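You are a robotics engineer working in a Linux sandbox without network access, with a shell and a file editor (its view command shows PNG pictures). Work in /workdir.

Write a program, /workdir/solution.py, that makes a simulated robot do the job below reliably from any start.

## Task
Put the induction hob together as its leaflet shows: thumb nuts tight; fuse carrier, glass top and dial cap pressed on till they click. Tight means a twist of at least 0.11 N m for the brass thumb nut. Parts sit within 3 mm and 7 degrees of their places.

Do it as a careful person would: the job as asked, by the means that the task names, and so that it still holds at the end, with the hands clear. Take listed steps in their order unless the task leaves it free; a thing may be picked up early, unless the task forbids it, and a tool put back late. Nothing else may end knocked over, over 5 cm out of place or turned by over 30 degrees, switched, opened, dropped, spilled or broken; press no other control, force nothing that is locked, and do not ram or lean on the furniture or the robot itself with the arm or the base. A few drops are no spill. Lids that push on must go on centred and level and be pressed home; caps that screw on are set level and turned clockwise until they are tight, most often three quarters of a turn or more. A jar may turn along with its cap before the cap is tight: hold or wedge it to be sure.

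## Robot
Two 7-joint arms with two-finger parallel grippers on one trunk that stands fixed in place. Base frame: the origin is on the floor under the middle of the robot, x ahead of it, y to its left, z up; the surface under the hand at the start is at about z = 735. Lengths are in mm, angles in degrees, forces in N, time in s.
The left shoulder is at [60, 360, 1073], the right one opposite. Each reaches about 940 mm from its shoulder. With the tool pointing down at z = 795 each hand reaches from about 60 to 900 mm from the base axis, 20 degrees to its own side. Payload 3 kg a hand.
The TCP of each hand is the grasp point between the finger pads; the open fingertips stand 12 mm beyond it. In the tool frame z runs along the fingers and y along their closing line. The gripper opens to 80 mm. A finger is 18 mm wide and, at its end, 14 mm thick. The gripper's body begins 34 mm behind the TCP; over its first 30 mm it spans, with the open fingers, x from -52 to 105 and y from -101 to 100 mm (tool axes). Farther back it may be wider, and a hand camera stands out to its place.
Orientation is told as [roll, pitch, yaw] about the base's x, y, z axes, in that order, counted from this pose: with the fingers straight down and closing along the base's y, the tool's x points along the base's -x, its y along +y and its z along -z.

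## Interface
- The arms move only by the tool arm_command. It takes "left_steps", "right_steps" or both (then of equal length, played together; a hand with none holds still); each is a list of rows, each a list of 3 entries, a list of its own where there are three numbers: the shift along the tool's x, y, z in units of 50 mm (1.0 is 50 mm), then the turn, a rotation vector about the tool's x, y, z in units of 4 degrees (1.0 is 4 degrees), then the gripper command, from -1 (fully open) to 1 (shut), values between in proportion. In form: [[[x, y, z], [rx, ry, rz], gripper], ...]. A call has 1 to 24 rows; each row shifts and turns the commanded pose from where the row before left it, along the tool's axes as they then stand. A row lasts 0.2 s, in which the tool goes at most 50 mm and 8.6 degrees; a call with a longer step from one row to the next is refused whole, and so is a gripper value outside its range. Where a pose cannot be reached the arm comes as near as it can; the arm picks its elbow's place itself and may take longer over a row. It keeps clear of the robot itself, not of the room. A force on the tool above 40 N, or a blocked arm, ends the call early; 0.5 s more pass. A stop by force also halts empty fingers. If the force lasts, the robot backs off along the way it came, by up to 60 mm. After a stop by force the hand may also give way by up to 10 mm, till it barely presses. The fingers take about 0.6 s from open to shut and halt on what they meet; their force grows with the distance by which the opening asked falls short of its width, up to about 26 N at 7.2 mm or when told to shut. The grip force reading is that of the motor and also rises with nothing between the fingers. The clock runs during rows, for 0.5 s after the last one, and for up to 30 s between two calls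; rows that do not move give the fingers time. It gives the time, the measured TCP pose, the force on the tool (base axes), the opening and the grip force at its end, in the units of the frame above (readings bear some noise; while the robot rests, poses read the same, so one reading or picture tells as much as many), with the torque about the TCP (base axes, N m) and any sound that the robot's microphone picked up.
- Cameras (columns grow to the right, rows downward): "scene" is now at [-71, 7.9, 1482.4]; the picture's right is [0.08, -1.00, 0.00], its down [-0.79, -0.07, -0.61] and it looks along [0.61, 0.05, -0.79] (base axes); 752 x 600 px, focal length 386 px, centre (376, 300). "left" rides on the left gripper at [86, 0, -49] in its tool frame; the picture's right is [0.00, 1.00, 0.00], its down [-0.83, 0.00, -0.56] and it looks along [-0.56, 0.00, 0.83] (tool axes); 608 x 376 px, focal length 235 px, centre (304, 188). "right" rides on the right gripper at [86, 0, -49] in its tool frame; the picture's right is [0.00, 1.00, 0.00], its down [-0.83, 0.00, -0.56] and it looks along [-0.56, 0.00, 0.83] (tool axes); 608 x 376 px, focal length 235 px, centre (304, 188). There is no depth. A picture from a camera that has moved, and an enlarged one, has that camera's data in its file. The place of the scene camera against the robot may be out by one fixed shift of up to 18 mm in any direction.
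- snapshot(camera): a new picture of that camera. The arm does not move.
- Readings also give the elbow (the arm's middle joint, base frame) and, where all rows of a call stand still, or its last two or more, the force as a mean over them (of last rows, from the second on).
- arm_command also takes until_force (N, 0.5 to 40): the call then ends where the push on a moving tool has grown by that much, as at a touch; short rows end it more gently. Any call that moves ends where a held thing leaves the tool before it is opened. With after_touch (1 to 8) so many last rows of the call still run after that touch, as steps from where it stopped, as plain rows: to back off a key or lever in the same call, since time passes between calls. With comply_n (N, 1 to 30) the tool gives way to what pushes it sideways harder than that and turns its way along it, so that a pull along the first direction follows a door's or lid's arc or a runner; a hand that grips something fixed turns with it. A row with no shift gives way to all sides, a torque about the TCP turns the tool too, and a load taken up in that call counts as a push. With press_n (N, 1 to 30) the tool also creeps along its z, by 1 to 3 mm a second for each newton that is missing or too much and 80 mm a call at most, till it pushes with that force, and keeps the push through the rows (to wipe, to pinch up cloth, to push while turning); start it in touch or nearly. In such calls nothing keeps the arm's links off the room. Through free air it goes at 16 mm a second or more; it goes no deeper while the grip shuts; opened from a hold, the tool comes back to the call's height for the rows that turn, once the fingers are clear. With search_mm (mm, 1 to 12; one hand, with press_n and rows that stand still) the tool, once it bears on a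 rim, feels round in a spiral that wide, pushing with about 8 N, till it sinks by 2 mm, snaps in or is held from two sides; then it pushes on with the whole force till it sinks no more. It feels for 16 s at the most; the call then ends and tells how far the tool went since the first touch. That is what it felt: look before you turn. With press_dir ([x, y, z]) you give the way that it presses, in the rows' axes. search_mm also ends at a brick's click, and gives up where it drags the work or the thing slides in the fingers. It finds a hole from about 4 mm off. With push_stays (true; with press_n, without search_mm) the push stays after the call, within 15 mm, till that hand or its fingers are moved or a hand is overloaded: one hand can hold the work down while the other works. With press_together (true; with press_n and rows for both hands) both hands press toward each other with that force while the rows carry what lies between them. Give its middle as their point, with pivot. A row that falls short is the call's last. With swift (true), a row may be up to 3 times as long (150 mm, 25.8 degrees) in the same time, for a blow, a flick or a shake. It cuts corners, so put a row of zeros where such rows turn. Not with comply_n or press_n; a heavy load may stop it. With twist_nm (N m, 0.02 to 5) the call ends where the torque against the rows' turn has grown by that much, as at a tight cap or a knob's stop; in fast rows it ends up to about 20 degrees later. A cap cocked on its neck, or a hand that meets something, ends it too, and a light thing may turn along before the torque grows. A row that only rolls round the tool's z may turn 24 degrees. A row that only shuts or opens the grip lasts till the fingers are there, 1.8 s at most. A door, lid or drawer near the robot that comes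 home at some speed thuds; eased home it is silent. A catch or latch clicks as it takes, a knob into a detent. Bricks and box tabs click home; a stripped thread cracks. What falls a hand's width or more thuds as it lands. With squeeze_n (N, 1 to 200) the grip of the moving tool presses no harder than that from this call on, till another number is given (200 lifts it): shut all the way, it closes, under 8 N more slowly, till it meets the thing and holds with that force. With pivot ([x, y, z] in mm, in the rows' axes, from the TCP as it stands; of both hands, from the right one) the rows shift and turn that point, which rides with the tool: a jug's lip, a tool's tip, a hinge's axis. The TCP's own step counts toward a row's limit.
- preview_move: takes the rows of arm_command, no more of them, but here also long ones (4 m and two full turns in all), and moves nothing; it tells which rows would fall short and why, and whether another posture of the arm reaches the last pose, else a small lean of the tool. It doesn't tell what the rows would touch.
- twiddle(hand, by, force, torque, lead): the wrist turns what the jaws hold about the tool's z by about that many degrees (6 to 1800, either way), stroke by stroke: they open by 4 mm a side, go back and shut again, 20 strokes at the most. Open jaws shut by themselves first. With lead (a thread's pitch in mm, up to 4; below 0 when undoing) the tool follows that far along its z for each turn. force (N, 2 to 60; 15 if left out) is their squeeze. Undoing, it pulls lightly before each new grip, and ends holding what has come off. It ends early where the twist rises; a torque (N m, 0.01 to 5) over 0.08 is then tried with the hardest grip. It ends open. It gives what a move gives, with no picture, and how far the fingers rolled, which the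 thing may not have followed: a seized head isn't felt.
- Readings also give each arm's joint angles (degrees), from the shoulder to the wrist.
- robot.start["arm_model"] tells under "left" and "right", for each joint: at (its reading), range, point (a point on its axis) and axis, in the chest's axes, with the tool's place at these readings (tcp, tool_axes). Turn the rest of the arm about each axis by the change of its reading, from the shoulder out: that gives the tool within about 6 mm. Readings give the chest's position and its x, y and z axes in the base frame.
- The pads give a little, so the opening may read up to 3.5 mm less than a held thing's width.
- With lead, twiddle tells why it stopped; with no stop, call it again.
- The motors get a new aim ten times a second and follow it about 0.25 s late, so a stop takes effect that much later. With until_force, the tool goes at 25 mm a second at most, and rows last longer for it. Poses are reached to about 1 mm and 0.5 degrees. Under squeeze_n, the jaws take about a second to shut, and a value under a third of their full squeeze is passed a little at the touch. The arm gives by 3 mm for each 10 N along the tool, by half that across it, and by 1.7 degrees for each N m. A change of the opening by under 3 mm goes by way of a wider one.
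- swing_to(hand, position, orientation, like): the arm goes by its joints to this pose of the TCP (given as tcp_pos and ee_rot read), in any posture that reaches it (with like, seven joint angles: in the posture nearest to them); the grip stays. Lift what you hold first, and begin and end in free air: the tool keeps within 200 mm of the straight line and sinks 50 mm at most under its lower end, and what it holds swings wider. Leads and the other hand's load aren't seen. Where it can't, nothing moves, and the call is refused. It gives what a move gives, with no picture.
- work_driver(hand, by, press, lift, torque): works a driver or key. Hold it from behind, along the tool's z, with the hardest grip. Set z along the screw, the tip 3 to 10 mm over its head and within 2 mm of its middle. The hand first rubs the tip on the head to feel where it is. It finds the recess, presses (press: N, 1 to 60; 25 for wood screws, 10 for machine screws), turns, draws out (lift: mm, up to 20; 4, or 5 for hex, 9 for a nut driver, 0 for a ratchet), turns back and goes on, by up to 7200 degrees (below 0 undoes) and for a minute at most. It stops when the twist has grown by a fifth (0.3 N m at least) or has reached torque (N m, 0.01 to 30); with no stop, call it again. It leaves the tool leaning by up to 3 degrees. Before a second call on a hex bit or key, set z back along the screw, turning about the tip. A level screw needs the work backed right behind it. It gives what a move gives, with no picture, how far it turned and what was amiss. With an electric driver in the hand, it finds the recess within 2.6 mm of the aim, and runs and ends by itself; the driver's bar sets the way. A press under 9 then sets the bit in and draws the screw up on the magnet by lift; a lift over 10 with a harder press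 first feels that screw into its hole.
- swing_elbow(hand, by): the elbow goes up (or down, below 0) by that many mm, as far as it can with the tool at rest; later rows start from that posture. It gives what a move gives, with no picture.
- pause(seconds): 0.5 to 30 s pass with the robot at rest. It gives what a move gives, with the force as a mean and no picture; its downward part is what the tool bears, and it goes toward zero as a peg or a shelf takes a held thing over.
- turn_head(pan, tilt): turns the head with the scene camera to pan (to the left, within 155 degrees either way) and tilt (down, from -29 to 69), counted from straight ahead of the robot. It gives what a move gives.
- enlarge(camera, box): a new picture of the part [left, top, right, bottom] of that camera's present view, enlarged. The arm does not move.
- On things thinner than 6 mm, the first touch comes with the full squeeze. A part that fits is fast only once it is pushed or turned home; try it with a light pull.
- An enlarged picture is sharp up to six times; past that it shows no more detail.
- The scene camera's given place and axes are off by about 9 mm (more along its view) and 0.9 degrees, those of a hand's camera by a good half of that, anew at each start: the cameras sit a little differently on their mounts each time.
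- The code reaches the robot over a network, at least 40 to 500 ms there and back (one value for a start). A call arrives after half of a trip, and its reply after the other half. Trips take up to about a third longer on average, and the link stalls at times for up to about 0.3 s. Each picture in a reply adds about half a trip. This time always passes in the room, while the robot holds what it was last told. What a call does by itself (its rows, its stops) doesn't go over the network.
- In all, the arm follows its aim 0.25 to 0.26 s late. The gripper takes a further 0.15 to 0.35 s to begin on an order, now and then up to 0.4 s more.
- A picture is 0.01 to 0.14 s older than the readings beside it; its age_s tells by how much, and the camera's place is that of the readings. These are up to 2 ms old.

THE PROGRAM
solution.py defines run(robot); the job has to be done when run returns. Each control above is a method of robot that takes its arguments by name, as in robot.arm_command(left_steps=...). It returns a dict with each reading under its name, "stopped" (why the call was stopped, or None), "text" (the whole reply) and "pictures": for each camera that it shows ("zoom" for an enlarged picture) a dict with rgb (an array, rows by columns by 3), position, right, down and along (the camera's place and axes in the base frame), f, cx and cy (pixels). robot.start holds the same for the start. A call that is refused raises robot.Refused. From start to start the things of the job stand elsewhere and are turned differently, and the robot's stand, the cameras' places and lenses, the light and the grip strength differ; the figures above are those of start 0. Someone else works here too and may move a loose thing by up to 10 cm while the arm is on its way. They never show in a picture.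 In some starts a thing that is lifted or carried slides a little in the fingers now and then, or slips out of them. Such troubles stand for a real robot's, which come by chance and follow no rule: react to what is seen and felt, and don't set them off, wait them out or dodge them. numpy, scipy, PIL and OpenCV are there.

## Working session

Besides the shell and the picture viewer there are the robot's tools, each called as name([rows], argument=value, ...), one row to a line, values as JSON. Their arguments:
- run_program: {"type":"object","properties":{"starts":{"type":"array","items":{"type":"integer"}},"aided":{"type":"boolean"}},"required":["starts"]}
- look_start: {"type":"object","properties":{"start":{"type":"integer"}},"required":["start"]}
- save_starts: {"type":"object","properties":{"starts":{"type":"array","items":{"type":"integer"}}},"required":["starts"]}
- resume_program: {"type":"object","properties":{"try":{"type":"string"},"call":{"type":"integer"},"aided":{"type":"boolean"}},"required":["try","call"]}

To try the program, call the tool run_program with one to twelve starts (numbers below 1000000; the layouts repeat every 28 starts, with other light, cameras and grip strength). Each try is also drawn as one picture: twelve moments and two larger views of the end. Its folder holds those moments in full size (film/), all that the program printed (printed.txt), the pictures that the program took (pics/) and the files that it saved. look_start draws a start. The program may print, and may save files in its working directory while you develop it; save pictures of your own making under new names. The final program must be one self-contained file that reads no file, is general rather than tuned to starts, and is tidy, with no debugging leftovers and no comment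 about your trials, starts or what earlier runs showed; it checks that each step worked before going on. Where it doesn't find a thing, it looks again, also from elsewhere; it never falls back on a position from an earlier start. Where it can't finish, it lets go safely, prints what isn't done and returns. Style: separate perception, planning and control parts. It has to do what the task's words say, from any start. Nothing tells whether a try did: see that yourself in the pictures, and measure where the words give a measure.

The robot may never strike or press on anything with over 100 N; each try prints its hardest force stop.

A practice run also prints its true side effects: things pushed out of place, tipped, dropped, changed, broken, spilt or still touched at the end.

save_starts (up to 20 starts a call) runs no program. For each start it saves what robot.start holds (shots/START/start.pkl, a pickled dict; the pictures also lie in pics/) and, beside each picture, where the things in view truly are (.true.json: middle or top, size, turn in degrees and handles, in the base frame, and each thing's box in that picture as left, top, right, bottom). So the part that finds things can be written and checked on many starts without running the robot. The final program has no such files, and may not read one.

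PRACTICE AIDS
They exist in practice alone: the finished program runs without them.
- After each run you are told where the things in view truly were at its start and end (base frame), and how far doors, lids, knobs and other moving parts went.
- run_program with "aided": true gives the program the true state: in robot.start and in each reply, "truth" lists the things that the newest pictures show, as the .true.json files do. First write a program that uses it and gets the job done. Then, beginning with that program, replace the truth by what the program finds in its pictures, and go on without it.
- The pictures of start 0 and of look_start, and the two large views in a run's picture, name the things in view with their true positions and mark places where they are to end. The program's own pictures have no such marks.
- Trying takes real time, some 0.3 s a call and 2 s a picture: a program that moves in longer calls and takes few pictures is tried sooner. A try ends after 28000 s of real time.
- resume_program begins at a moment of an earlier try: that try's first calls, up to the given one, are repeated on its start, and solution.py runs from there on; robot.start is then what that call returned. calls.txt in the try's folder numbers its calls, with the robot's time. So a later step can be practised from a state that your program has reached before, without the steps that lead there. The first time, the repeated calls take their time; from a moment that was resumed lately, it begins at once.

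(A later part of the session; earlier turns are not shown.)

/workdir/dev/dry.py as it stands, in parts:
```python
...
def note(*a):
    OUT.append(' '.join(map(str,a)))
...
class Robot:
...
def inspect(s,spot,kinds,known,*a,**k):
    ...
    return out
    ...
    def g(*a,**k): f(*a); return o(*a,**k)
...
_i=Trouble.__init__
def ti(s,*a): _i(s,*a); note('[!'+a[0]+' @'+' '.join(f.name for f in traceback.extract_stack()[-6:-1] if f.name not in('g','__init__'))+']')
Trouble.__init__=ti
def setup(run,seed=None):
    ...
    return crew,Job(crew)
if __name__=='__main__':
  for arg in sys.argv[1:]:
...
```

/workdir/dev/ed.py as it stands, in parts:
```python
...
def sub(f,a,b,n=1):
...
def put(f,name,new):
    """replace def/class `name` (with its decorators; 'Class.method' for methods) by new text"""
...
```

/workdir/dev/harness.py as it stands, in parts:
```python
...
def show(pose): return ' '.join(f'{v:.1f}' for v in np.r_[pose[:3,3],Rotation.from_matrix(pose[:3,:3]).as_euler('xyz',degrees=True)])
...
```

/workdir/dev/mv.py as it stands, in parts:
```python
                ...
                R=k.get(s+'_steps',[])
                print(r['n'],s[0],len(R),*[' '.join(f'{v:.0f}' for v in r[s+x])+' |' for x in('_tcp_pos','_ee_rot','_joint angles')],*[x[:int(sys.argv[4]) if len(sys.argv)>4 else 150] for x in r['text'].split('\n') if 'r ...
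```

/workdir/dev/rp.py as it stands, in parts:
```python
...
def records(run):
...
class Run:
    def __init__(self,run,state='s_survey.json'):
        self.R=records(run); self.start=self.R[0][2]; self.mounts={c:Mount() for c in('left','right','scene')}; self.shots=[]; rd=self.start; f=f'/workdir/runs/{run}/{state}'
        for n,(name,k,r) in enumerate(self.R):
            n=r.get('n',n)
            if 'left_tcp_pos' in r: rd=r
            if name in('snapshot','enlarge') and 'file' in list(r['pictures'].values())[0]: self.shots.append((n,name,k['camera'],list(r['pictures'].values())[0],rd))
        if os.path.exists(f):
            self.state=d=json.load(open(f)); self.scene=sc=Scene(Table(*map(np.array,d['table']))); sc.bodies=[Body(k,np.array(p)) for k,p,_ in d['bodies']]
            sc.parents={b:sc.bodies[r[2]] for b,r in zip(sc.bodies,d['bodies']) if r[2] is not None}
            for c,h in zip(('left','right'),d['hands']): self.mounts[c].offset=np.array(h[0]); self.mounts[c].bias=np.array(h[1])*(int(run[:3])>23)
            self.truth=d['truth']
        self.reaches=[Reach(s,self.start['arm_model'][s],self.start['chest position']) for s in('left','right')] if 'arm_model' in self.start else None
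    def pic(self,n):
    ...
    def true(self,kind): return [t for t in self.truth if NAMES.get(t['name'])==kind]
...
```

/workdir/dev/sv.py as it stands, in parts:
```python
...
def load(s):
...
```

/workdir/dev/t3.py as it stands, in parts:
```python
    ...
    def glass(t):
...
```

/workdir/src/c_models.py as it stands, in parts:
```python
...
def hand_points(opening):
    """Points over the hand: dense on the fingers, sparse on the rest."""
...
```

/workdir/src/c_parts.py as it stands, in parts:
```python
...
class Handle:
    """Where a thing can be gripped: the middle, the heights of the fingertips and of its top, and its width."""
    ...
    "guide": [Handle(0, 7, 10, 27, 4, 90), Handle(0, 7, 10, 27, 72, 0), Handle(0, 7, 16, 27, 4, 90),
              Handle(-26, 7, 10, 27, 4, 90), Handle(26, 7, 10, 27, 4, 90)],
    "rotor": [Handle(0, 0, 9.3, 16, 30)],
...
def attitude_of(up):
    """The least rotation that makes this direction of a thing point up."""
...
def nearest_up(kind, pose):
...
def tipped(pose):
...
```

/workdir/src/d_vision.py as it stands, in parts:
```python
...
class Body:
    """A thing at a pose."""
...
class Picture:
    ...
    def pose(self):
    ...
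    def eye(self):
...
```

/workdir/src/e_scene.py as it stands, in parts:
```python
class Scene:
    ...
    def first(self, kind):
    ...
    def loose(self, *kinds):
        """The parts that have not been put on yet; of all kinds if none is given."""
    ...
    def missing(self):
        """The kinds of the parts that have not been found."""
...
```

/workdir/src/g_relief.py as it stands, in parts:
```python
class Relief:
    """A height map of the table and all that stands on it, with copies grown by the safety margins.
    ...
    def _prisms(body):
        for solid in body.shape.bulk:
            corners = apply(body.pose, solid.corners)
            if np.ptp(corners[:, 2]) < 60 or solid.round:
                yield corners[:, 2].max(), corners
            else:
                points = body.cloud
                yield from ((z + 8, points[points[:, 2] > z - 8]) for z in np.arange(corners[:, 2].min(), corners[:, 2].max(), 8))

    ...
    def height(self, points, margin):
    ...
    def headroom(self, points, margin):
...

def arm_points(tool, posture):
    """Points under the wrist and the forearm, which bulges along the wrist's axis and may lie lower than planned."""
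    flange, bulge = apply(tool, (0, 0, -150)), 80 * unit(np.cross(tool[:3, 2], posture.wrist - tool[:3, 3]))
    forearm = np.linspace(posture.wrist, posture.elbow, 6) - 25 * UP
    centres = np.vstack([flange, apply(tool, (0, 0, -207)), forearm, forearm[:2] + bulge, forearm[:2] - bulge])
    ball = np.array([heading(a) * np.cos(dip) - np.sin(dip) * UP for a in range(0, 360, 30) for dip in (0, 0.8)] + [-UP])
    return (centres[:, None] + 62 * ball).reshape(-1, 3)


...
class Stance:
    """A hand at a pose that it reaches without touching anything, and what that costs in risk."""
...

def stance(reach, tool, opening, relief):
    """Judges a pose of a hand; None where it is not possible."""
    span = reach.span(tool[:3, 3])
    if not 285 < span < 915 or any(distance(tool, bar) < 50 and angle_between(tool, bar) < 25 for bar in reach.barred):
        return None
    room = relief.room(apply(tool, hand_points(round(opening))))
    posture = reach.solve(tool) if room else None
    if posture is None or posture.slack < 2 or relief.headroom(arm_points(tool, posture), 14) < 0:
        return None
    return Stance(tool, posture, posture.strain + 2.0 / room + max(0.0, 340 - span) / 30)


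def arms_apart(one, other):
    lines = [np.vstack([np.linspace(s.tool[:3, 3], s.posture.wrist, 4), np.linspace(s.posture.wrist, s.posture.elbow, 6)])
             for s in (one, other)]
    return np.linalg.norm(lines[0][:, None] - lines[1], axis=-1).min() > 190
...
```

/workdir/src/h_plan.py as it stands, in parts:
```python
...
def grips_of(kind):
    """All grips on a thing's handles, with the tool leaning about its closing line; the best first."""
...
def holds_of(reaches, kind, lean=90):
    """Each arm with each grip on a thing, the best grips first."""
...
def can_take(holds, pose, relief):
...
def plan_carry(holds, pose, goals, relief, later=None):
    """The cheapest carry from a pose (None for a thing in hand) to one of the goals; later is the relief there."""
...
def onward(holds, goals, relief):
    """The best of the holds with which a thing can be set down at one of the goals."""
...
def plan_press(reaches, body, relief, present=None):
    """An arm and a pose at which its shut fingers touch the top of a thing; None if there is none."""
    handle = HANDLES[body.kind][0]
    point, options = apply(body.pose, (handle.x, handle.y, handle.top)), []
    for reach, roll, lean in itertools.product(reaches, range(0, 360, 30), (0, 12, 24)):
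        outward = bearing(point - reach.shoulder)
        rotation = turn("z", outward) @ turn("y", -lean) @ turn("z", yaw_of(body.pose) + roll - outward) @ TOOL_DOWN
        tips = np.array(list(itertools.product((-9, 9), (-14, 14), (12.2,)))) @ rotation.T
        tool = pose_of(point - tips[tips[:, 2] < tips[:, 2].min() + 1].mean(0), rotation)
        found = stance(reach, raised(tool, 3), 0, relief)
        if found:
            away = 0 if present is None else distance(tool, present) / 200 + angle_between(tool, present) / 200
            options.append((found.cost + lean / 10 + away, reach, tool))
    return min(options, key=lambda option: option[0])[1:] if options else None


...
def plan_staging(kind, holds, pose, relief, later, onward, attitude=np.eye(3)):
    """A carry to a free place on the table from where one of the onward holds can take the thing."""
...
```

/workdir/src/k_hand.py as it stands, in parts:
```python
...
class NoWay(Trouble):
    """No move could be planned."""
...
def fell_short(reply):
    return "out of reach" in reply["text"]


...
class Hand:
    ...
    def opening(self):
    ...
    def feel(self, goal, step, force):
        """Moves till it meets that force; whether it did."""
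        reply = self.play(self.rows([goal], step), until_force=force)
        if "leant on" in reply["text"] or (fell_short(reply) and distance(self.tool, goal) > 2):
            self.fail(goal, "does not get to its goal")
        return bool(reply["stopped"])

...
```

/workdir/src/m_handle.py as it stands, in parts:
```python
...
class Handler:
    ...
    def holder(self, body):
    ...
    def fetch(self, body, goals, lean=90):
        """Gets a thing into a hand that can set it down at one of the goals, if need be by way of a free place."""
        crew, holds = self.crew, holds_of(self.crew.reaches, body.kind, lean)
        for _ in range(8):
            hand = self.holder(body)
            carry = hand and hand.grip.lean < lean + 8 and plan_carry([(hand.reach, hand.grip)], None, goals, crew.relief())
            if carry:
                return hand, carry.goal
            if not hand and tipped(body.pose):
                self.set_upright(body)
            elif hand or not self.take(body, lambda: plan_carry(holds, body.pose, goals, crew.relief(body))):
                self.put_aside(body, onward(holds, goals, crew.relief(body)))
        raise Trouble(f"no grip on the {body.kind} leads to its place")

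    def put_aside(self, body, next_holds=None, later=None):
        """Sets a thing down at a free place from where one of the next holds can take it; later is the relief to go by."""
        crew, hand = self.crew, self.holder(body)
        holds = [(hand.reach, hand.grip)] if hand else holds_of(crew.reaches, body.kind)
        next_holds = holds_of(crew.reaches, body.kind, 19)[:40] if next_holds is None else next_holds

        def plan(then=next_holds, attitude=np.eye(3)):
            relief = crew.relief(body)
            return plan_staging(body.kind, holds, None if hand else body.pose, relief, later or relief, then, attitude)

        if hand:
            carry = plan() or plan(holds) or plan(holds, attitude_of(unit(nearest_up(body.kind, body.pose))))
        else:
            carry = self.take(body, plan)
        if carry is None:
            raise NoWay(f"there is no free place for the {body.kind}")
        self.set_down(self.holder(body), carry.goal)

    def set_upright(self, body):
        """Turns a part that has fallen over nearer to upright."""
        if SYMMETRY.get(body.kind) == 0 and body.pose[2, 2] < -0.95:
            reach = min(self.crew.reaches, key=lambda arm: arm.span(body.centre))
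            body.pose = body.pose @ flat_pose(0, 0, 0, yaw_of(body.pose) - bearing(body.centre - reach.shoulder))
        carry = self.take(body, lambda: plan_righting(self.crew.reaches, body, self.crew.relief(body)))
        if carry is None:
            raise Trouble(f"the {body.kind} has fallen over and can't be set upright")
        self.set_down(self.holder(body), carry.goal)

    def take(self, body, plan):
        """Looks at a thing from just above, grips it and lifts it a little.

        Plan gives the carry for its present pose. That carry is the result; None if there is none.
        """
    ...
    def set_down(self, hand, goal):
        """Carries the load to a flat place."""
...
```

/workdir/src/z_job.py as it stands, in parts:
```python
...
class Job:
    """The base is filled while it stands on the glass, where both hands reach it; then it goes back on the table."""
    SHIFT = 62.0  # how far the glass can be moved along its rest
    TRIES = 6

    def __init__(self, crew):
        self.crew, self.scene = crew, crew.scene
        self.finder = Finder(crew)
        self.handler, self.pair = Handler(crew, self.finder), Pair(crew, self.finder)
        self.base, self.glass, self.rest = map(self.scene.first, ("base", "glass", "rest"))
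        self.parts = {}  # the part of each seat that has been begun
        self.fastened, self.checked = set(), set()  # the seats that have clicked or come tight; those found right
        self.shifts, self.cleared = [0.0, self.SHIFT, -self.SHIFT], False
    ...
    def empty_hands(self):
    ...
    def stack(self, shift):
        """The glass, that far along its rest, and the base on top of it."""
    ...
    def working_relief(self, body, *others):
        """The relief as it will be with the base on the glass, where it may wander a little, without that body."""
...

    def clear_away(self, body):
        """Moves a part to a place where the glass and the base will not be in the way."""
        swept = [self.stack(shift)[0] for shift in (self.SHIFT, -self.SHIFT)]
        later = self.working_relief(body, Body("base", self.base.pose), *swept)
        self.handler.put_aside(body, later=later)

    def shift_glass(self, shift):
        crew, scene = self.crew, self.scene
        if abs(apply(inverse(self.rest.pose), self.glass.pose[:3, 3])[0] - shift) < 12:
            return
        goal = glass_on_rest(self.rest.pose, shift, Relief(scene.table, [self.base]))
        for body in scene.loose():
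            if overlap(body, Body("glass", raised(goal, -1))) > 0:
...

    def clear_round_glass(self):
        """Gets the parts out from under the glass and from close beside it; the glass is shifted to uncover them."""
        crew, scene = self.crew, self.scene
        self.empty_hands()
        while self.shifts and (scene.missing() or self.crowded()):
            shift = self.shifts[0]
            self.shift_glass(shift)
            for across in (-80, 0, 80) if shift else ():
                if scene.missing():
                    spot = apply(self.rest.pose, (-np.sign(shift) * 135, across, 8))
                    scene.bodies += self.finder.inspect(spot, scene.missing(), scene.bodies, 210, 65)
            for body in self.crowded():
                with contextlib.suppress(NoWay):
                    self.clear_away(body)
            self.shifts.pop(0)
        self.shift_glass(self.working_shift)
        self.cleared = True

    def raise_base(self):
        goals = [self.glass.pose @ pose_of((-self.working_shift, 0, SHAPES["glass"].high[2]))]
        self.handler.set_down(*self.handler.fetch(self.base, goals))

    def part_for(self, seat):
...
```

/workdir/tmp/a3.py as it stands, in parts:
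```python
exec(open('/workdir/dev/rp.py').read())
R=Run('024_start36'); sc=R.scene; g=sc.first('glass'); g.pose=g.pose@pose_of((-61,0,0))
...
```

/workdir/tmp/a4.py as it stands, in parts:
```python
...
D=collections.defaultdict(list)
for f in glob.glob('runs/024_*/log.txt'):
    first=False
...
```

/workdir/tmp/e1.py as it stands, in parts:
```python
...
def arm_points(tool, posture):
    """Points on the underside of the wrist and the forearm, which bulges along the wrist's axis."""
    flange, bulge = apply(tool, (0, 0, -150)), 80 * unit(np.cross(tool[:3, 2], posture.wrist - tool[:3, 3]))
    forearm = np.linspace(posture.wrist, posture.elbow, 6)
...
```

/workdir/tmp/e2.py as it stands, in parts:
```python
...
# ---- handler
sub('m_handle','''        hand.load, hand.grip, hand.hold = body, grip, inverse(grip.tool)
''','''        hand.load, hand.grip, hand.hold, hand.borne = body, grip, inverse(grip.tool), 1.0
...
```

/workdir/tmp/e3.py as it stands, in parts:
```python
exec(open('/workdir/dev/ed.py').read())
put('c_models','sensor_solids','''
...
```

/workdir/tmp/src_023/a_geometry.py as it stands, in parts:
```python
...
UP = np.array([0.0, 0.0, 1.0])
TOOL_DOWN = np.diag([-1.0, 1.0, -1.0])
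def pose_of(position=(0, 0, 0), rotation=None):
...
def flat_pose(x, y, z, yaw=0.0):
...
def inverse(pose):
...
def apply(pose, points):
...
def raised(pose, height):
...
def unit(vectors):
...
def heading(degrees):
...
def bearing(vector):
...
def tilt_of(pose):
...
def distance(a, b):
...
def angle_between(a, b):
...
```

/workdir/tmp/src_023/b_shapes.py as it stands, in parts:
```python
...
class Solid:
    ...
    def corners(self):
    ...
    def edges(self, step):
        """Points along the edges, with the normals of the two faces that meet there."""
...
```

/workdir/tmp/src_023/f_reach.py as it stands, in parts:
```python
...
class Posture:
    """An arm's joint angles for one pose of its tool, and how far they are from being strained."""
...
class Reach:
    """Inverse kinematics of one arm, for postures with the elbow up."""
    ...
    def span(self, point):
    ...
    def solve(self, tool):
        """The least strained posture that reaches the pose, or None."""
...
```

```bash
cd /workdir; python3 - <<'E'
exec(open('/workdir/dev/ed.py').read())
put('z_job','Job.crowded','''
    def crowded(self, within=np.inf):
        """The parts, within that distance of the rest, that the hands could hardly take once the base is on the glass."""
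        near = [body for body in self.scene.loose() if distance(body.pose, self.rest.pose) < within]
        return [body for body in near if not can_take(holds_of(self.crew.reaches, body.kind, 28), body.pose, self.working_relief(body))]
''')
put('z_job','Job.clear_round_glass','''
    def clear_round_glass(self):
        """Gets the parts out from under the glass, from close beside it and from far behind it.

        The glass is shifted to uncover them.
        """
        scene = self.scene
        self.empty_hands()
        while self.shifts and (self.shifts[0] == 0 or scene.missing() or self.crowded(300)):
            shift = self.shifts[0]
            self.shift_glass(shift)
            for across, far in ((-80, 210), (80, 210), (0, 210), (-50, 290), (50, 290)) if shift else ():
                if scene.missing() and (far < 250 or len(self.shifts) == 1):
                    spot = apply(self.rest.pose, (-np.sign(shift) * 135, across, 8))
                    scene.bodies += self.finder.inspect(spot, scene.missing(), scene.bodies, far, 65)
            for body in self.crowded():
                with contextlib.suppress(NoWay):
                    self.clear_away(body)
            self.shifts.pop(0)
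        self.shift_glass(self.working_shift)
        self.cleared = True
''')
put('m_handle','Handler.put_aside','''
    def put_aside(self, body, next_holds=None, later=None):
        """Sets a thing down at a free place from where one of the next holds can take it; later is the relief to go by."""
        crew, hand = self.crew, self.holder(body)
        holds = [(hand.reach, hand.grip)] if hand else holds_of(crew.reaches, body.kind)
        next_holds = holds_of(crew.reaches, body.kind, 10)[:40] if next_holds is None else next_holds

        def plan(then=next_holds, attitude=np.eye(3)):
            relief = crew.relief(body)
            return plan_staging(body.kind, holds, None if hand else body.pose, relief, later or relief, then, attitude)

        if hand:
            carry = plan() or plan(holds) or plan(holds, attitude_of(unit(nearest_up(body.kind, body.pose))))
        else:
            self.make_room(body, holds)
            carry = self.take(body, lambda: plan() or plan(holds_of(crew.reaches, body.kind, 19)[:40]))
        if carry is None:
            raise NoWay(f"there is no free place for the {body.kind}")
        self.set_down(self.holder(body), carry.goal)

    def make_room(self, body, holds):
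        """Moves a neighbour away if it alone keeps the hands from a thing."""
        crew = self.crew
        if can_take(holds, body.pose, crew.relief(body)):
            return
        for other in self.scene.loose():
            near = other is not body and distance(other.pose, body.pose) < other.shape.radius + 120
            if (near and not tipped(other.pose) and can_take(holds, body.pose, crew.relief(body, other))
                    and can_take(holds_of(crew.reaches, other.kind), other.pose, crew.relief(other))):
                self.put_aside(other, later=Relief(self.scene.table, [*self.scene.bodies, Body("coil", body.pose)]))
                return
''')
sub('h_plan','''        found = stance(reach, raised(tool, 3), 0, relief)
        if found:
            away''','''        found = stance(reach, raised(tool, 3 + body.shape.radius * np.radians(tilt_of(body.pose))), 0, relief)
        if found:
            away''')
E
python3 - <<'E'
import json,glob
# put the rotor that the survey of 023_start4 missed at its true place
d=json.load(open('/workdir/runs/023_start4/s_survey.json'))
t=[t for t in json.load(open('/workdir/shots/4/pics/000_scene.true.json')) if 'rotor' in t['name']][0]
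if not any(b[0]=='rotor' for b in d['bodies']): d['bodies'].append(['rotor',[[1,0,0,t['centre'][0]],[0,1,0,t['centre'][1]],[0,0,1,d['table'][0][2][3]],[0,0,0,1]],None]); json.dump(d,open('/workdir/runs/023_start4/s_survey.json','w'))
E
export MALLOC_TRIM_THRESHOLD_=500000000 MALLOC_MMAP_THRESHOLD_=500000000; time (cat tmp/known | xargs -P2 -n7 env OMP_NUM_THREADS=1 python3 dev/dry.py | cut -c1-520)
```

```text
28 OK 30s 4 PAIRg nutR10> PAIRg sensL19> PAIRg baseL> guidR10 rotoR bracL mainR fuseR10@803 sinkL> sinkL grilR28@800 inleR19 coilL10@802 sensL nutR nutL nutR key R dispR PAIRb PAIRg capR
36 FAIL 42s 8 [!there is no free place for the coil @<module> run clear_round_glass clear_away put_aside] inleR> PAIRg [!there is no free place for the coil @<module> run clear_round_glass clear_away put_aside] nutL> PAIRg [!there is no free place for the coil @<module> run clear_round_glass clear_away put_aside] nutR10> sensL10> PAIRg baseL> guidL19@844 rotoL bracL mainR fuseL> fuseL sinkL19> sinkL grilR28@861> grilL inleR [!there is no free place for the coil @run mount seat fetch put_aside] [!there is no free pl
1 OK 26s 5 [!there is no free place for the fuse @<module> run clear_round_glass clear_away put_aside] PAIRg [!there is no free place for the fuse @<module> run clear_round_glass clear_away put_aside] PAIRg fuseR10> PAIRg baseR19@855> guidR10 rotoR bracL19@838 mainL fuseR10 sinkL grilR inleR28 coilR sensR19 nutR10> nutR nutR19> nutR nutR10> nutR key R dispR PAIRb PAIRg capR
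2 OK 18s 4 PAIRg nutR10> baseR> guidR rotoR bracR mainR fuseR28> fuseR sinkR grilR28 inleR coilR10 sensR10 nutR nutR10> nutR nutR key R10 dispR28 PAIRb PAIRg capR
37 OK 35s 6 PAIRg PAIRg nutR10> dispR10> PAIRg baseR10@816> guidR19 rotoR bracL mainL fuseR28> fuseR sinkR> sinkR grilR10 inleL coilR sensR nutL28@858> nutL nutL nutR key R dispR PAIRb PAIRg capL10
4 OK 31s 7 [!there is no free place for the nut @<module> run clear_round_glass clear_away put_aside] PAIRg nutR> PAIRg rotoL10> nutR10> PAIRg baseL> guidR10 rotoL bracL mainR fuseL sinkL10> sinkL grilR28 inleL> inleL coilL28@852> coilL sensR10 nutR nutR nutR key R dispR19@816 PAIRb PAIRg capL
10 OK 35s 7 grilR38@887> PAIRg PAIRg inleL47> PAIRg baseL> guidL19@821 rotoL bracL mainL fuseR sinkL grilR> grilL inleL coilL28@849> coilL sensR nutR10> nutR nutR> nutL nutL key R10 dispR PAIRb PAIRg capR
39 OK 22s 5 coilL38@877> baseL> guidR10 rotoL10@802 bracL mainR fuseR sinkR28@853> sinkR grilR10 inleL> inleL coilL10 sensL nutL10> nutL nutL nutL key R dispR PAIRb PAIRg capR
5 FAIL 32s 3 [!there is no free place for the guide @<module> run clear_round_glass clear_away put_aside] PAIRg [!there is no free place for the guide @<module> run clear_round_glass clear_away put_aside] nutL10> PAIRg [!there is no free place for the guide @<module> run clear_round_glass clear_away put_aside] nutR> PAIRg baseL> [!there is no free place for the guide @run mount seat fetch put_aside] [!there is no free place for the guide @run mount seat fetch put_aside]
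34 OK 19s 5 inleR> nutR19> PAIRg nutL10> PAIRg baseL> guidR19@838 rotoL bracL mainL fuseR sinkR grilR inleL coilL10@816 sensR10 nutL10> nutL nutR nutL key R dispR10@803 PAIRb PAIRg capL
41 OK 25s 4 PAIRg PAIRg nutR10> PAIRg baseR> guidR rotoR bracL10 mainL fuseL sinkR19> sinkR grilR inleR> inleR coilR sensR nutL nutL nutR key R dispL28@809 PAIRb PAIRg capR10
35 OK 20s 3 PAIRg nutR10> PAIRg baseL> guidR10 rotoL bracL mainR fuseL> fuseL sinkR19@810 grilR inleR28 coilL10@813 sensR nutL nutR nutR key R dispR PAIRb PAIRg capR
42 OK 29s 6 nutL19> PAIRg PAIRg nutR10> PAIRg baseL> guidR28@831 rotoL bracL mainR fuseL sinkL> sinkL grilL19@864 inleL coilL19@839> coilL sensL10 nutR28> nutR nutL nutR key R dispR PAIRb PAIRg capR
44 FAIL 22s 4 [!there is no free place for the guide @<module> run clear_round_glass clear_away put_aside] [!there is no free place for the display @<module> run clear_round_glass clear_away put_aside] [!there is no free place for the inlet @<module> run clear_round_glass clear_away put_aside] PAIRg [!there is no free place for the guide @<module> run clear_round_glass clear_away put_aside] [!there is no free place for the display @<module> run clear_round_glass clear_away put_aside] [!there is no free place for thTraceback (most recent call last):
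  File "<stdin>", line 4, in <module>
TypeError: string indices must be integers, not 'str'

real	3m30.376s
user	6m17.103s
sys	0m6.054s
```

```bash
cd /workdir; python3 - <<'E'
exec(open('/workdir/dev/ed.py').read())
sub('g_relief',', which bulges along the wrist\'s axis and may lie lower than planned.',', which bulges along the wrist\'s axis.')
sub('g_relief','posture.elbow, 6) - 25 * UP','posture.elbow, 6)')
E
cat > tmp/a9.py <<'E'
exec(open('/workdir/dev/rp.py').read())
for run in sorted(glob.glob('runs/024_*')):
    R=records(run[5:]); st=R[0][2]; reaches={s:Reach(s,st['arm_model'][s],st['chest position']) for s in('left','right')}; last=None
    for name,k,r in R:
        for s in reaches:
            if s+'_steps' in k and k.get('until_force')==6 and r[s+'_tcp_pos'][2]<775:
                tool=pose_of(r[s+'_tcp_pos'],Rotation.from_euler('xyz',r[s+'_ee_rot'],degrees=True).as_matrix()@TOOL_DOWN); re=reaches[s]
                if re.span(tool[:3,3])<815 : continue
                p=re.solve(tool); q=r[s+'_joint angles']; roll=np.radians(re.sign*q[6]); x,y,z=tool[:3,:3].T
                wrist=tool[:3,3]-207*z-88*(-np.cos(roll)*x+np.sin(roll)*y); real=Posture(q,np.array(r[s+'_elbow']),wrist,0,0)
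                def low(P):
                    b=80*unit(np.cross(z,P.wrist-tool[:3,3])); return np.round([P.wrist[2]-735-62,(P.wrist+b)[2]-735-62,(P.wrist-b)[2]-735-62])
                print(run[-2:],r['n'],s[0],f'span {re.span(tool[:3,3]):.0f} lean {180-tilt_of(tool):.0f}','real',low(real),'plan',p and low(p),p and f'dq7 {q[6]-p.joints[6]:.0f} slack {p.slack:.0f}','LEANT' if 'leant' in r['text'] else '', 'SHORT' if 'out of reach' in r['text'] else '')
E
python3 tmp/a9.py; grep -E "^\[643 " runs/024_start36/log.txt | head -1; grep -h leant runs/02[34]_*/log.txt | cut -c1-260 | head
```

```text
28 291 l span 831 lean 28 real [137. 174. 100.] plan [131. 167.  95.] dq7 8 slack 13  
31 243 r span 822 lean 19 real [130. 122. 138.] plan [128. 130. 127.] dq7 22 slack 25  
34 290 r span 839 lean 19 real [142. 159. 125.] plan [143. 161. 125.] dq7 3 slack 6  
35 560 l span 819 lean 19 real [130. 124. 136.] plan [129. 128. 129.] dq7 -13 slack 31  
36 301 l span 842 lean 28 real [113. 125. 102.] plan [112. 107. 116.] dq7 25 slack 22  
36 546 r span 861 lean 38 real [ 78.  53. 102.] plan [73. 59. 87.] dq7 12 slack 23  
36 643 l span 879 lean 39 real [75. 81. 69.] plan [77. 61. 93.] dq7 25 slack 8 LEANT 
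37 686 l span 856 lean 28 real [101.  87. 116.] plan [102.  86. 119.] dq7 3 slack 13  
39 256 r span 850 lean 28 real [108. 118.  98.] plan [113. 134.  93.] dq7 17 slack 19  
39 396 l span 883 lean 38 real [71. 79. 63.] plan [71. 65. 77.] dq7 16 slack 3  
42 277 r span 823 lean 28 real [140. 102. 177.] plan [138. 100. 175.] dq7 2 slack 13  
42 590 l span 863 lean 28 real [111. 121. 101.] plan [109. 109. 109.] dq7 15 slack 12  
42 655 l span 844 lean 19 real [128. 125. 131.] plan [128. 125. 130.] dq7 -1 slack 11  
44 474 r span 816 lean 19 real [138. 151. 125.] plan [139. 152. 125.] dq7 2 slack 32  
44 538 l span 858 lean 28 real [103. 103. 103.] plan [103. 103. 103.] dq7 0 slack 14  
[643 1100s]   . arm_c ('until_force', 6) l z 764.5 F [0.5, 1.1, -1.1] w 46.0  the left forearm leant on something, up to 18 N
[555 967s]   . arm_c r z 778.1 F [-0.1, -0.8, -0.1] w 21.9  the right forearm leant on something, up to 7 N
[556 968s]   . arm_c r z 777.9 F [-0.5, 0.5, -0.9] w 21.9  the right forearm leant on something, up to 30 N
[557 970s]   . arm_c r z 777.4 F [-0.6, -0.2, -0.4] w 21.9 stopped in row 1 (right hand): the arm was blocked (forearm on something outside); the commanded pose is now the measured one the right forearm leant on something, up to 43 N hardest press of base, tru
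[558 972s]   . arm_c r z 827.2 F [0.4, 0.3, -0.8] w 21.9  the right forearm leant on something, up to 6 N hardest press of base, trunk or arm so far: 42 N stops so far: 1
[562 980s]   . arm_c r z 778.7 F [0.6, 0.1, -0.1] w 21.9  the right forearm leant on something, up to 5 N hardest press of base, trunk or arm so far: 42 N stops so far: 1
[563 981s]   . arm_c r z 778.1 F [-0.4, 0.4, 1.5] w 21.9 stopped in row 1 (right hand): the arm was blocked (forearm on something outside); the commanded pose is now the measured one the right forearm leant on something, up to 33 N hardest press of base, trunk
[568 992s]   . arm_c r z 778.3 F [-0.1, -0.1, -0.3] w 21.9  the right forearm leant on something, up to 7 N hardest press of base, trunk or arm so far: 42 N stops so far: 2
[569 993s]   . arm_c r z 777.7 F [-0.1, -0.1, 0.1] w 21.9  the right forearm leant on something, up to 33 N hardest press of base, trunk or arm so far: 42 N stops so far: 2
[570 994s]   . arm_c r z 777.2 F [0.5, -0.3, -0.2] w 21.9 stopped in row 1 (right hand): the arm was blocked (forearm on something outside); the commanded pose is now the measured one the right forearm leant on something, up to 44 N hardest press of base, trun
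[643 1100s]   . arm_c ('until_force', 6) l z 764.5 F [0.5, 1.1, -1.1] w 46.0  the left forearm leant on something, up to 18 N
```

```bash
cd /workdir; python3 - <<'E'
exec(open('/workdir/dev/ed.py').read())
put('g_relief','arm_points','''
def arm_points(tool, posture, rolled=0):
    """Points under the wrist and the forearm, which bulges along the wrist's axis; the wrist may be rolled round the tool."""
    wrist = apply(tool @ flat_pose(0, 0, 0, rolled) @ inverse(tool), posture.wrist)
    flange, bulge = apply(tool, (0, 0, -150)), 80 * unit(np.cross(tool[:3, 2], wrist - tool[:3, 3]))
    forearm = np.linspace(wrist, posture.elbow, 6)
    centres = np.vstack([flange, apply(tool, (0, 0, -207)), forearm, forearm[:2] + bulge, forearm[:2] - bulge])
    ball = np.array([heading(a) * np.cos(dip) - np.sin(dip) * UP for a in range(0, 360, 30) for dip in (0, 0.8)] + [-UP])
    return (centres[:, None] + 62 * ball).reshape(-1, 3)
''')
put('g_relief','stance','''
def stance(reach, tool, opening, relief):
    """Judges a pose of a hand, for which the arm may pick a somewhat other posture; None where it is not possible."""
    span = reach.span(tool[:3, 3])
    if not 285 < span < 915 or any(distance(tool, bar) < 50 and angle_between(tool, bar) < 25 for bar in reach.barred):
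        return None
    room = relief.room(apply(tool, hand_points(round(opening))))
    posture = reach.solve(tool) if room else None
    if posture is None or posture.slack < 2:
        return None
    planned, *others = (relief.headroom(arm_points(tool, posture, rolled), 14) for rolled in (0, -22, 22))
    if planned < 0 or min(others) < -22:
        return None
    return Stance(tool, posture, posture.strain + 2.0 / room + max(0.0, 340 - span) / 30 + max(0.0, 15 - min(others)) / 25)
''')
import json
d=json.load(open('/workdir/runs/023_start4/s_survey.json'))
t=[t for t in json.load(open('/workdir/shots/4/pics/000_scene.true.json'))['things'] if 'rotor' in t['name']][0]
if not any(b[0]=='rotor' for b in d['bodies']): d['bodies'].append(['rotor',[[1,0,0,t['centre'][0]],[0,1,0,t['centre'][1]],[0,0,1,d['table'][0][2][3]],[0,0,0,1]],None]); json.dump(d,open('/workdir/runs/023_start4/s_survey.json','w'))
sub('dev/dry.py',"""note('[!'+a[0]+' @'+' '.join(f.name for f in traceback.extract_stack()[-6:-1] if f.name not in('g','__init__'))+']')""","""note('[!'+a[0].replace('there is no free place for the','noplace')+' @'+' '.join(f.name for f in traceback.extract_stack()[-4:-1] if f.name not in('g','__init__','put_aside'))+']')""")
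E
cat > dry.sh <<'E'
#!/bin/sh
export MALLOC_TRIM_THRESHOLD_=500000000 MALLOC_MMAP_THRESHOLD_=500000000 OMP_NUM_THREADS=1
cd /workdir; echo "$@" | xargs -P2 -n1 python3 dev/dry.py | cut -c1-${W:-400}
E
chmod +x dry.sh; ./dry.sh 024_start36 023_start5 024_start44 023_start4 024_start39 023_start10
```

```text
5 OK 41s 6 guidR47@873> PAIRg nutL10> PAIRg nutR> PAIRg baseL> guidR rotoL bracL mainR fuseR sinkR grilR28@838 inleR coilL28@853> coilL sensR nutL19> nutL nutL nutR key R dispR PAIRb PAIRg capR
36 OK 54s 9 [!noplace coil @clear_round_glass clear_away] inleR> PAIRg [!noplace coil @clear_round_glass clear_away] nutL> PAIRg [!noplace coil @clear_round_glass clear_away] nutR10> sensL10> PAIRg baseL> guidL19@844 rotoL bracL mainR fuseL> fuseL sinkL19> sinkL grilR28@861> grilL inleR coilL38@873> coilL sensR nutL nutL nutR key R dispR PAIRb PAIRg capL
44 FAIL 35s 4 [!noplace guide @clear_round_glass clear_away] [!noplace display @clear_round_glass clear_away] [!noplace inlet @clear_round_glass clear_away] PAIRg [!noplace guide @clear_round_glass clear_away] [!noplace display @clear_round_glass clear_away] [!noplace inlet @clear_round_glass clear_away] nutR> PAIRg [!noplace guide @clear_round_glass clear_away] dispL10> inleR> PAIRg baseL> [!nopl
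4 OK 43s 6 [!noplace nut @clear_round_glass clear_away] PAIRg nutR> PAIRg nutR10> PAIRg baseL> guidR10 rotoL bracL mainR fuseL sinkL10> sinkL grilR28 inleL> inleL coilL28@852> coilL sensR10 nutR nutR nutR key R dispR19@816 PAIRb PAIRg capL
39 OK 37s 5 coilL38@877> baseL> guidR10 rotoL10@802 bracL mainR fuseR sinkR28@853> sinkR grilR10 inleL> inleL coilL10 sensL nutL10> nutL nutL nutL key R dispR PAIRb PAIRg capR
10 OK 62s 8 capR10> [!noplace nut @clear_round_glass clear_away] grilR38@887> PAIRg [!noplace nut @clear_round_glass clear_away] PAIRg nutR10> inleL47> PAIRg baseL> guidL19@821 rotoL bracL mainL fuseR sinkL grilL10@803 inleL coilL28@849> coilL sensR nutR nutR10> nutL nutL key R10 dispR capR> PAIRb PAIRg capR
```

```bash
cd /workdir; cat > tmp/a8.py <<'E'
exec(open('/workdir/dev/dry.py').read().split("if __name__")[0])
crew,job=setup('024_start44'); sc=crew.scene; g=sc.first('guide'); re=crew.reaches[1]; print(show(g.pose),re.span(g.centre),bearing(g.centre-re.shoulder))
print([(b.kind,round(distance(b.pose,g.pose))) for b in sc.bodies if distance(b.pose,g.pose)<260])
rel=crew.relief(g); rows=[]
for grip in grips_of('guide'):
    tool=g.pose@grip.entry; room=rel.room(apply(tool,hand_points(round(grip.opening(3))))); p=re.solve(tool)
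    if p: print(grip.handle.x,grip.handle.tips,grip.lean,grip.skew,'span',round(re.span(tool[:3,3])),'room',room,'slack',round(p.slack),[round(rel.headroom(arm_points(tool,p,r),14)) for r in(0,-22,22)])
E
python3 tmp/a8.py
```

```text
[ 918.75 -155.64  735.     -0.     -0.    -41.07] 882.9024954688372 13.37690947778817
[('leaflet', 260), ('main board', 259), ('guide', 0), ('sensor', 155), ('grille', 86), ('fuse', 154), ('rotor', 244)]
-26 10 38 22 span 872 room 0 slack 2 [40, 59, 40]
-26 10 47 22 span 872 room 0 slack 9 [2, 36, 4]
0 10 47 44 span 886 room 0 slack 4 [-2, 8, 24]
0 16 38 44 span 886 room 0 slack 1 [49, 50, 58]
-26 10 38 44 span 872 room 0 slack 12 [32, 44, 54]
0 16 47 44 span 886 room 0 slack 6 [4, 14, 30]
-26 10 47 44 span 872 room 0 slack 17 [-5, 0, 13]
```

```bash
cd /workdir; cat >> tmp/a8.py <<'E'
holds=holds_of(crew.reaches,'guide')
for o in sc.bodies:
    if distance(o.pose,g.pose)<300: print(o.kind,show(o.pose)[[0,1,5]],can_take(holds,g.pose,crew.relief(g,o)))
print(can_take(holds,g.pose,Relief(sc.table,[])))
rel=crew.relief(g)
for grip in grips_of('guide'):
    tool=g.pose@grip.entry
    if re.solve(tool):
        P=apply(tool,hand_points(round(grip.opening(3)))); h=P[:,2]-rel.height(P,1); k=h.argmin(); print(grip.lean,grip.skew,h.min().round(),P[k].round(),hand_points(round(grip.opening(3)))[k].round())
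E
python3 tmp/a8.py | tail -18
```

```text
-26 10 47 44 span 872 room 0 slack 17 [-5, 0, 13]
leaflet [1083.59   44.98 -137.03] True
key board [ 705.55 -307.39 -153.53] False
main board [ 659.44 -149.19 -130.71] False
guide [ 918.75 -155.64  -41.07] False
sensor [783.7  -79.18   0.  ] False
grille [ 840.82 -118.78  128.82] False
fuse [ 764.92 -156.21  154.56] False
rotor [772.33  39.98  17.73] False
sink [676.4  -16.3   44.95] False
True
38 22 -80.0 [913. -77. 798.] [ 18. -56. -35.]
47 22 -72.0 [909. -76. 799.] [ 21. -56. -35.]
47 44 -64.0 [906. -74. 799.] [ 21. -77. -35.]
38 44 -145.0 [ 961. -128.  862.] [ 92. -20. -50.]
38 44 -134.0 [ 953. -121.  857.] [100. -10. -44.]
47 44 -58.0 [906. -74. 805.] [ 21. -77. -35.]
47 44 -9.0 [ 833. -123.  750.] [-53. -14. -43.]
```

```bash
cd /workdir; python3 - <<'E'
exec(open('/workdir/dev/ed.py').read())
put('m_handle','Handler.make_room','''
    def make_room(self, body):
        """Moves the loose parts that keep the hands from a thing out of the way."""
        crew, scene = self.crew, self.scene

        def free(gone):
            return can_take(holds_of(crew.reaches, body.kind), body.pose, crew.relief(body, *gone))

        near = [other for other in scene.loose() if other is not body and distance(other.pose, body.pose) < 330]
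        if free([]) or not free(near):
            return
        for other in sorted(near, key=lambda item: -distance(item.pose, body.pose)):
            fewer = [item for item in near if item is not other]
            near = fewer if free(fewer) else near
        for other in near:
            self.put_aside(other, later=Relief(scene.table, [*scene.bodies, Body("base", body.pose)]))
''')
sub('m_handle','''            self.make_room(body, holds)
''','')
sub('m_handle','''            elif hand or not self.take(body, lambda: plan_carry(holds, body.pose, goals, crew.relief(body))):
                self.put_aside(body, onward(holds, goals, crew.relief(body)))
''','''                continue
            if not hand:
                self.make_room(body)
            if hand or not self.take(body, lambda: plan_carry(holds, body.pose, goals, crew.relief(body))):
                self.put_aside(body, onward(holds, goals, crew.relief(body)))
''')
put('z_job','Job.clear_away','''
    def clear_away(self, body):
        """Moves a part to a place where the glass and the base will not be in the way."""
        swept = [self.stack(shift)[0] for shift in (self.SHIFT, -self.SHIFT) if self.shifts]
        self.handler.make_room(body)
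        self.handler.put_aside(body, later=self.working_relief(body, Body("base", self.base.pose), *swept))

    def clear_crowded(self, within=np.inf):
        for body in self.crowded(within):
            with contextlib.suppress(NoWay):
                self.clear_away(body)
''')
put('z_job','Job.clear_round_glass','''
    def clear_round_glass(self):
        """Gets the parts out from under the glass, which is shifted to uncover them, from beside it and from far behind it."""
        scene = self.scene
        self.empty_hands()
        while self.shifts and (scene.missing() or self.crowded(self.NEAR)):
            shift = self.shifts[0]
            self.shift_glass(shift)
            for across, far in ((-80, 210), (80, 210), (0, 210), (-50, 290), (50, 290)) if shift else ():
                if scene.missing() and (far < 250 or len(self.shifts) == 1):
                    spot = apply(self.rest.pose, (-np.sign(shift) * 135, across, 8))
                    scene.bodies += self.finder.inspect(spot, scene.missing(), scene.bodies, far, 65)
            self.clear_crowded(self.NEAR)
            self.shifts.pop(0)
        self.shift_glass(self.working_shift)
        self.shifts.clear()
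        self.clear_crowded()
        self.cleared = True
''')
sub('z_job','''    TRIES = 6
''','''    NEAR = 300.0  # parts this near to its middle may be freed by that
    TRIES = 6
''')
E
./dry.sh 024_start36 024_start44 023_start10 023_start5
```

```text
44 FAIL 28s 4 [!noplace display @clear_crowded clear_away] [!noplace inlet @clear_crowded clear_away] PAIRg [!noplace display @clear_crowded clear_away] [!noplace inlet @clear_crowded clear_away] nutR> PAIRg dispL10> inleR> PAIRg [!noplace guide @clear_crowded clear_away] baseL> [!noplace guide @seat fetch] [!noplace guide @seat fetch]
36 OK 49s 9 inleR> PAIRg nutL> PAIRg nutR10> sensL10> PAIRg [!noplace coil @clear_crowded clear_away] baseL> guidL19@844 rotoL bracL mainR fuseL> fuseL sinkL19> sinkL grilR28@861> grilL inleR coilL38@873> coilL sensR nutL nutL nutR key R dispR PAIRb PAIRg capL
10 OK 62s 8 capR10> [!noplace nut @clear_crowded clear_away] PAIRg [!noplace nut @clear_crowded clear_away] PAIRg nutR10> inleL47> PAIRg grilR38@887> baseL> guidL19@821 rotoL bracL mainL fuseR sinkL grilL inleL coilL28@849> coilL sensR nutR nutR10> nutL nutL key R10 dispR capR> PAIRb PAIRg capR
5 OK 42s 6 PAIRg nutL10> PAIRg nutR> PAIRg guidR47@873> baseL> guidR rotoL bracL mainR fuseR sinkR grilR28@838 inleR coilL28@853> coilL sensR nutL19> nutL nutL nutR key R dispR PAIRb PAIRg capR
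```

```bash
cd /workdir; cat > tmp/a8.py <<'E'
exec(open('/workdir/dev/dry.py').read().split("if __name__")[0])
crew,job=setup('024_start44'); sc=crew.scene; g=sc.first('guide'); re=crew.reaches[1]
rel=crew.relief(g,*sc.loose())
for grip in grips_of('guide'):
    tool=g.pose@grip.entry; p=re.solve(tool)
    if p:
        P=apply(tool,hand_points(round(grip.opening(3)))); h=P[:,2]-rel.height(P,1); k=h.argmin(); print(grip.handle.x,grip.lean,grip.skew,round(p.slack),h.min().round(),P[k].round(),hand_points(round(grip.opening(3)))[k].round(),[round(rel.headroom(arm_points(tool,p,r),14)) for r in(0,-22,22)],tool[:3,0].round(2))
ims=[cv2.imread(f'/workdir/shots/16/pics/000_scene.png')]; cv2.imwrite('tmp/o.png',ims[0])
E
python3 tmp/a8.py
```

```text
-26 38 22 2 -80.0 [913. -77. 798.] [ 18. -56. -35.] [56, 69, 53] [ 0.74 -0.26  0.62]
-26 47 22 9 -72.0 [909. -76. 799.] [ 21. -56. -35.] [25, 45, 7] [ 0.64 -0.22  0.73]
0 47 44 4 -64.0 [906. -74. 799.] [ 21. -77. -35.] [21, 17, 37] [0.68 0.03 0.73]
0 38 44 1 -145.0 [ 961. -128.  862.] [ 92. -20. -50.] [65, 59, 75] [0.79 0.04 0.62]
-26 38 44 12 -134.0 [ 953. -121.  857.] [100. -10. -44.] [55, 53, 68] [0.79 0.04 0.62]
0 47 44 6 -58.0 [906. -74. 805.] [ 21. -77. -35.] [27, 23, 43] [0.68 0.03 0.73]
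-26 47 44 17 -8.0 [886. -50. 799.] [ 21. -84. -35.] [18, 19, 29] [0.68 0.03 0.73]
```

View /workdir/tmp/o.png

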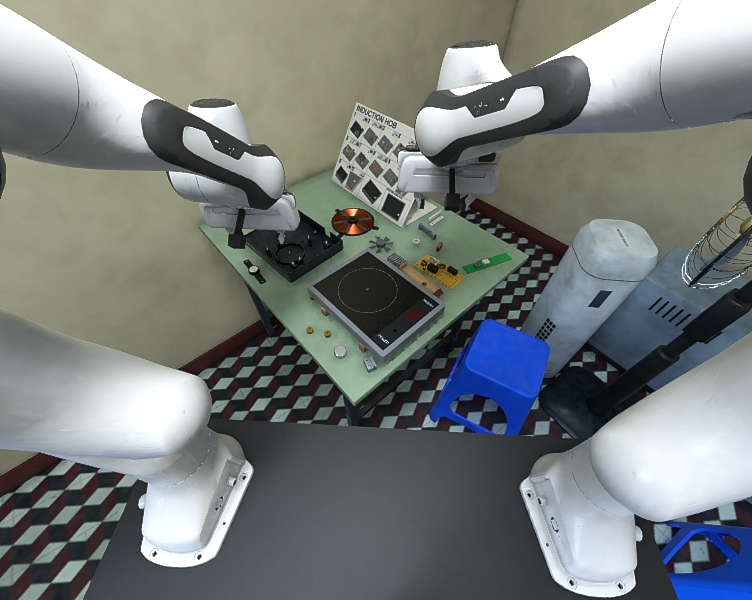

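```bash
cd /workdir; grep -n "def edges" -A14 src/b_shapes.py | head -40; python3 - <<'E'
exec(open('/workdir/dev/ed.py').read())
sub('g_relief','''                points = body.cloud
                yield from ((z + 8, points[points[:, 2] > z - 8]) for z in np.arange(corners[:, 2].min(), corners[:, 2].max(), 8))''','''                points = apply(body.pose, np.vstack([solid.corners, solid.edges(2.0)[0]]))
                for z in np.arange(corners[:, 2].min(), corners[:, 2].max(), 4):
                    yield z + 4, points[np.abs(points[:, 2] - z - 2) < 3.5]''')
sub('c_parts','Handle(-26, 7, 10, 27, 4, 90), Handle(26, 7, 10, 27, 4, 90)','Handle(-29, 7, 10, 27, 4, 90), Handle(29, 7, 10, 27, 4, 90)')
E
python3 tmp/a8.py | tail -4; ./dry.sh 024_start44 024_start44:1
```

```text
48:    def edges(self, step):
49-        """Points along the edges, with the normals of the two faces that meet there."""
50-        rows = []
51-        if self.round:
52-            for angle in spaced(0, 360, min(30, np.degrees(step / self.half[0]))):
53-                out = heading(angle)
54-                for side in (1,) if self.flat else (1, -1):
55-                    rows.append((out * self.half[0] + side * self.half[2] * UP, side * UP, out))
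56-        else:
57-            axes = np.eye(3)
58-            for along, a, b in ((0, 2, 1), (1, 2, 0)) + (() if self.flat else ((2, 0, 1),)):
59-                for sign_a, sign_b in itertools.product((1,) if self.flat else (1, -1), (1, -1)):
60-                    corner = sign_a * self.half[a] * axes[a] + sign_b * self.half[b] * axes[b]
61-                    rows += [(corner + t * axes[along], sign_a * axes[a], sign_b * axes[b])
62-                             for t in spaced(-self.half[along], self.half[along], step)]
0 38 44 1 -141.0 [ 961. -128.  862.] [ 92. -20. -50.] [65, 59, 75] [0.79 0.04 0.62]
-29 38 44 14 -118.0 [ 951. -119.  857.] [100. -10. -44.] [55, 53, 68] [0.79 0.04 0.62]
0 47 44 6 -50.0 [906. -74. 805.] [ 21. -77. -35.] [27, 23, 43] [0.68 0.03 0.73]
-29 47 44 18 4.0 [884. -48. 799.] [ 21. -84. -35.] [17, 22, 25] [0.68 0.03 0.73]
44:1 OK 54s 9 [!noplace sensor @clear_crowded clear_away] fuseR10> dispL10> PAIRg [!noplace sensor @clear_crowded clear_away] nutL> PAIRg sensR10> PAIRg bracR47@874> baseL> guidR28@822 rotoL bracR mainR fuseR sinkL> sinkL grilL inleR coilL28@859> coilL sensR nutL nutL19> nutL nutL key R dispL PAIRb PAIRg capR10
44 OK 54s 10 [!noplace display @clear_crowded clear_away] [!noplace inlet @clear_crowded clear_away] PAIRg [!noplace display @clear_crowded clear_away] [!noplace inlet @clear_crowded clear_away] nutR> PAIRg dispL10> inleR> PAIRg mainL> grilR19@817> guidR47@883> baseL> guidL rotoL bracL mainL fuseR sinkL> sinkL grilR inleR coilL28@853> coilL sensR nutR nutL19> nutL nutR key R dispL PAIRb PAIRg capR
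```

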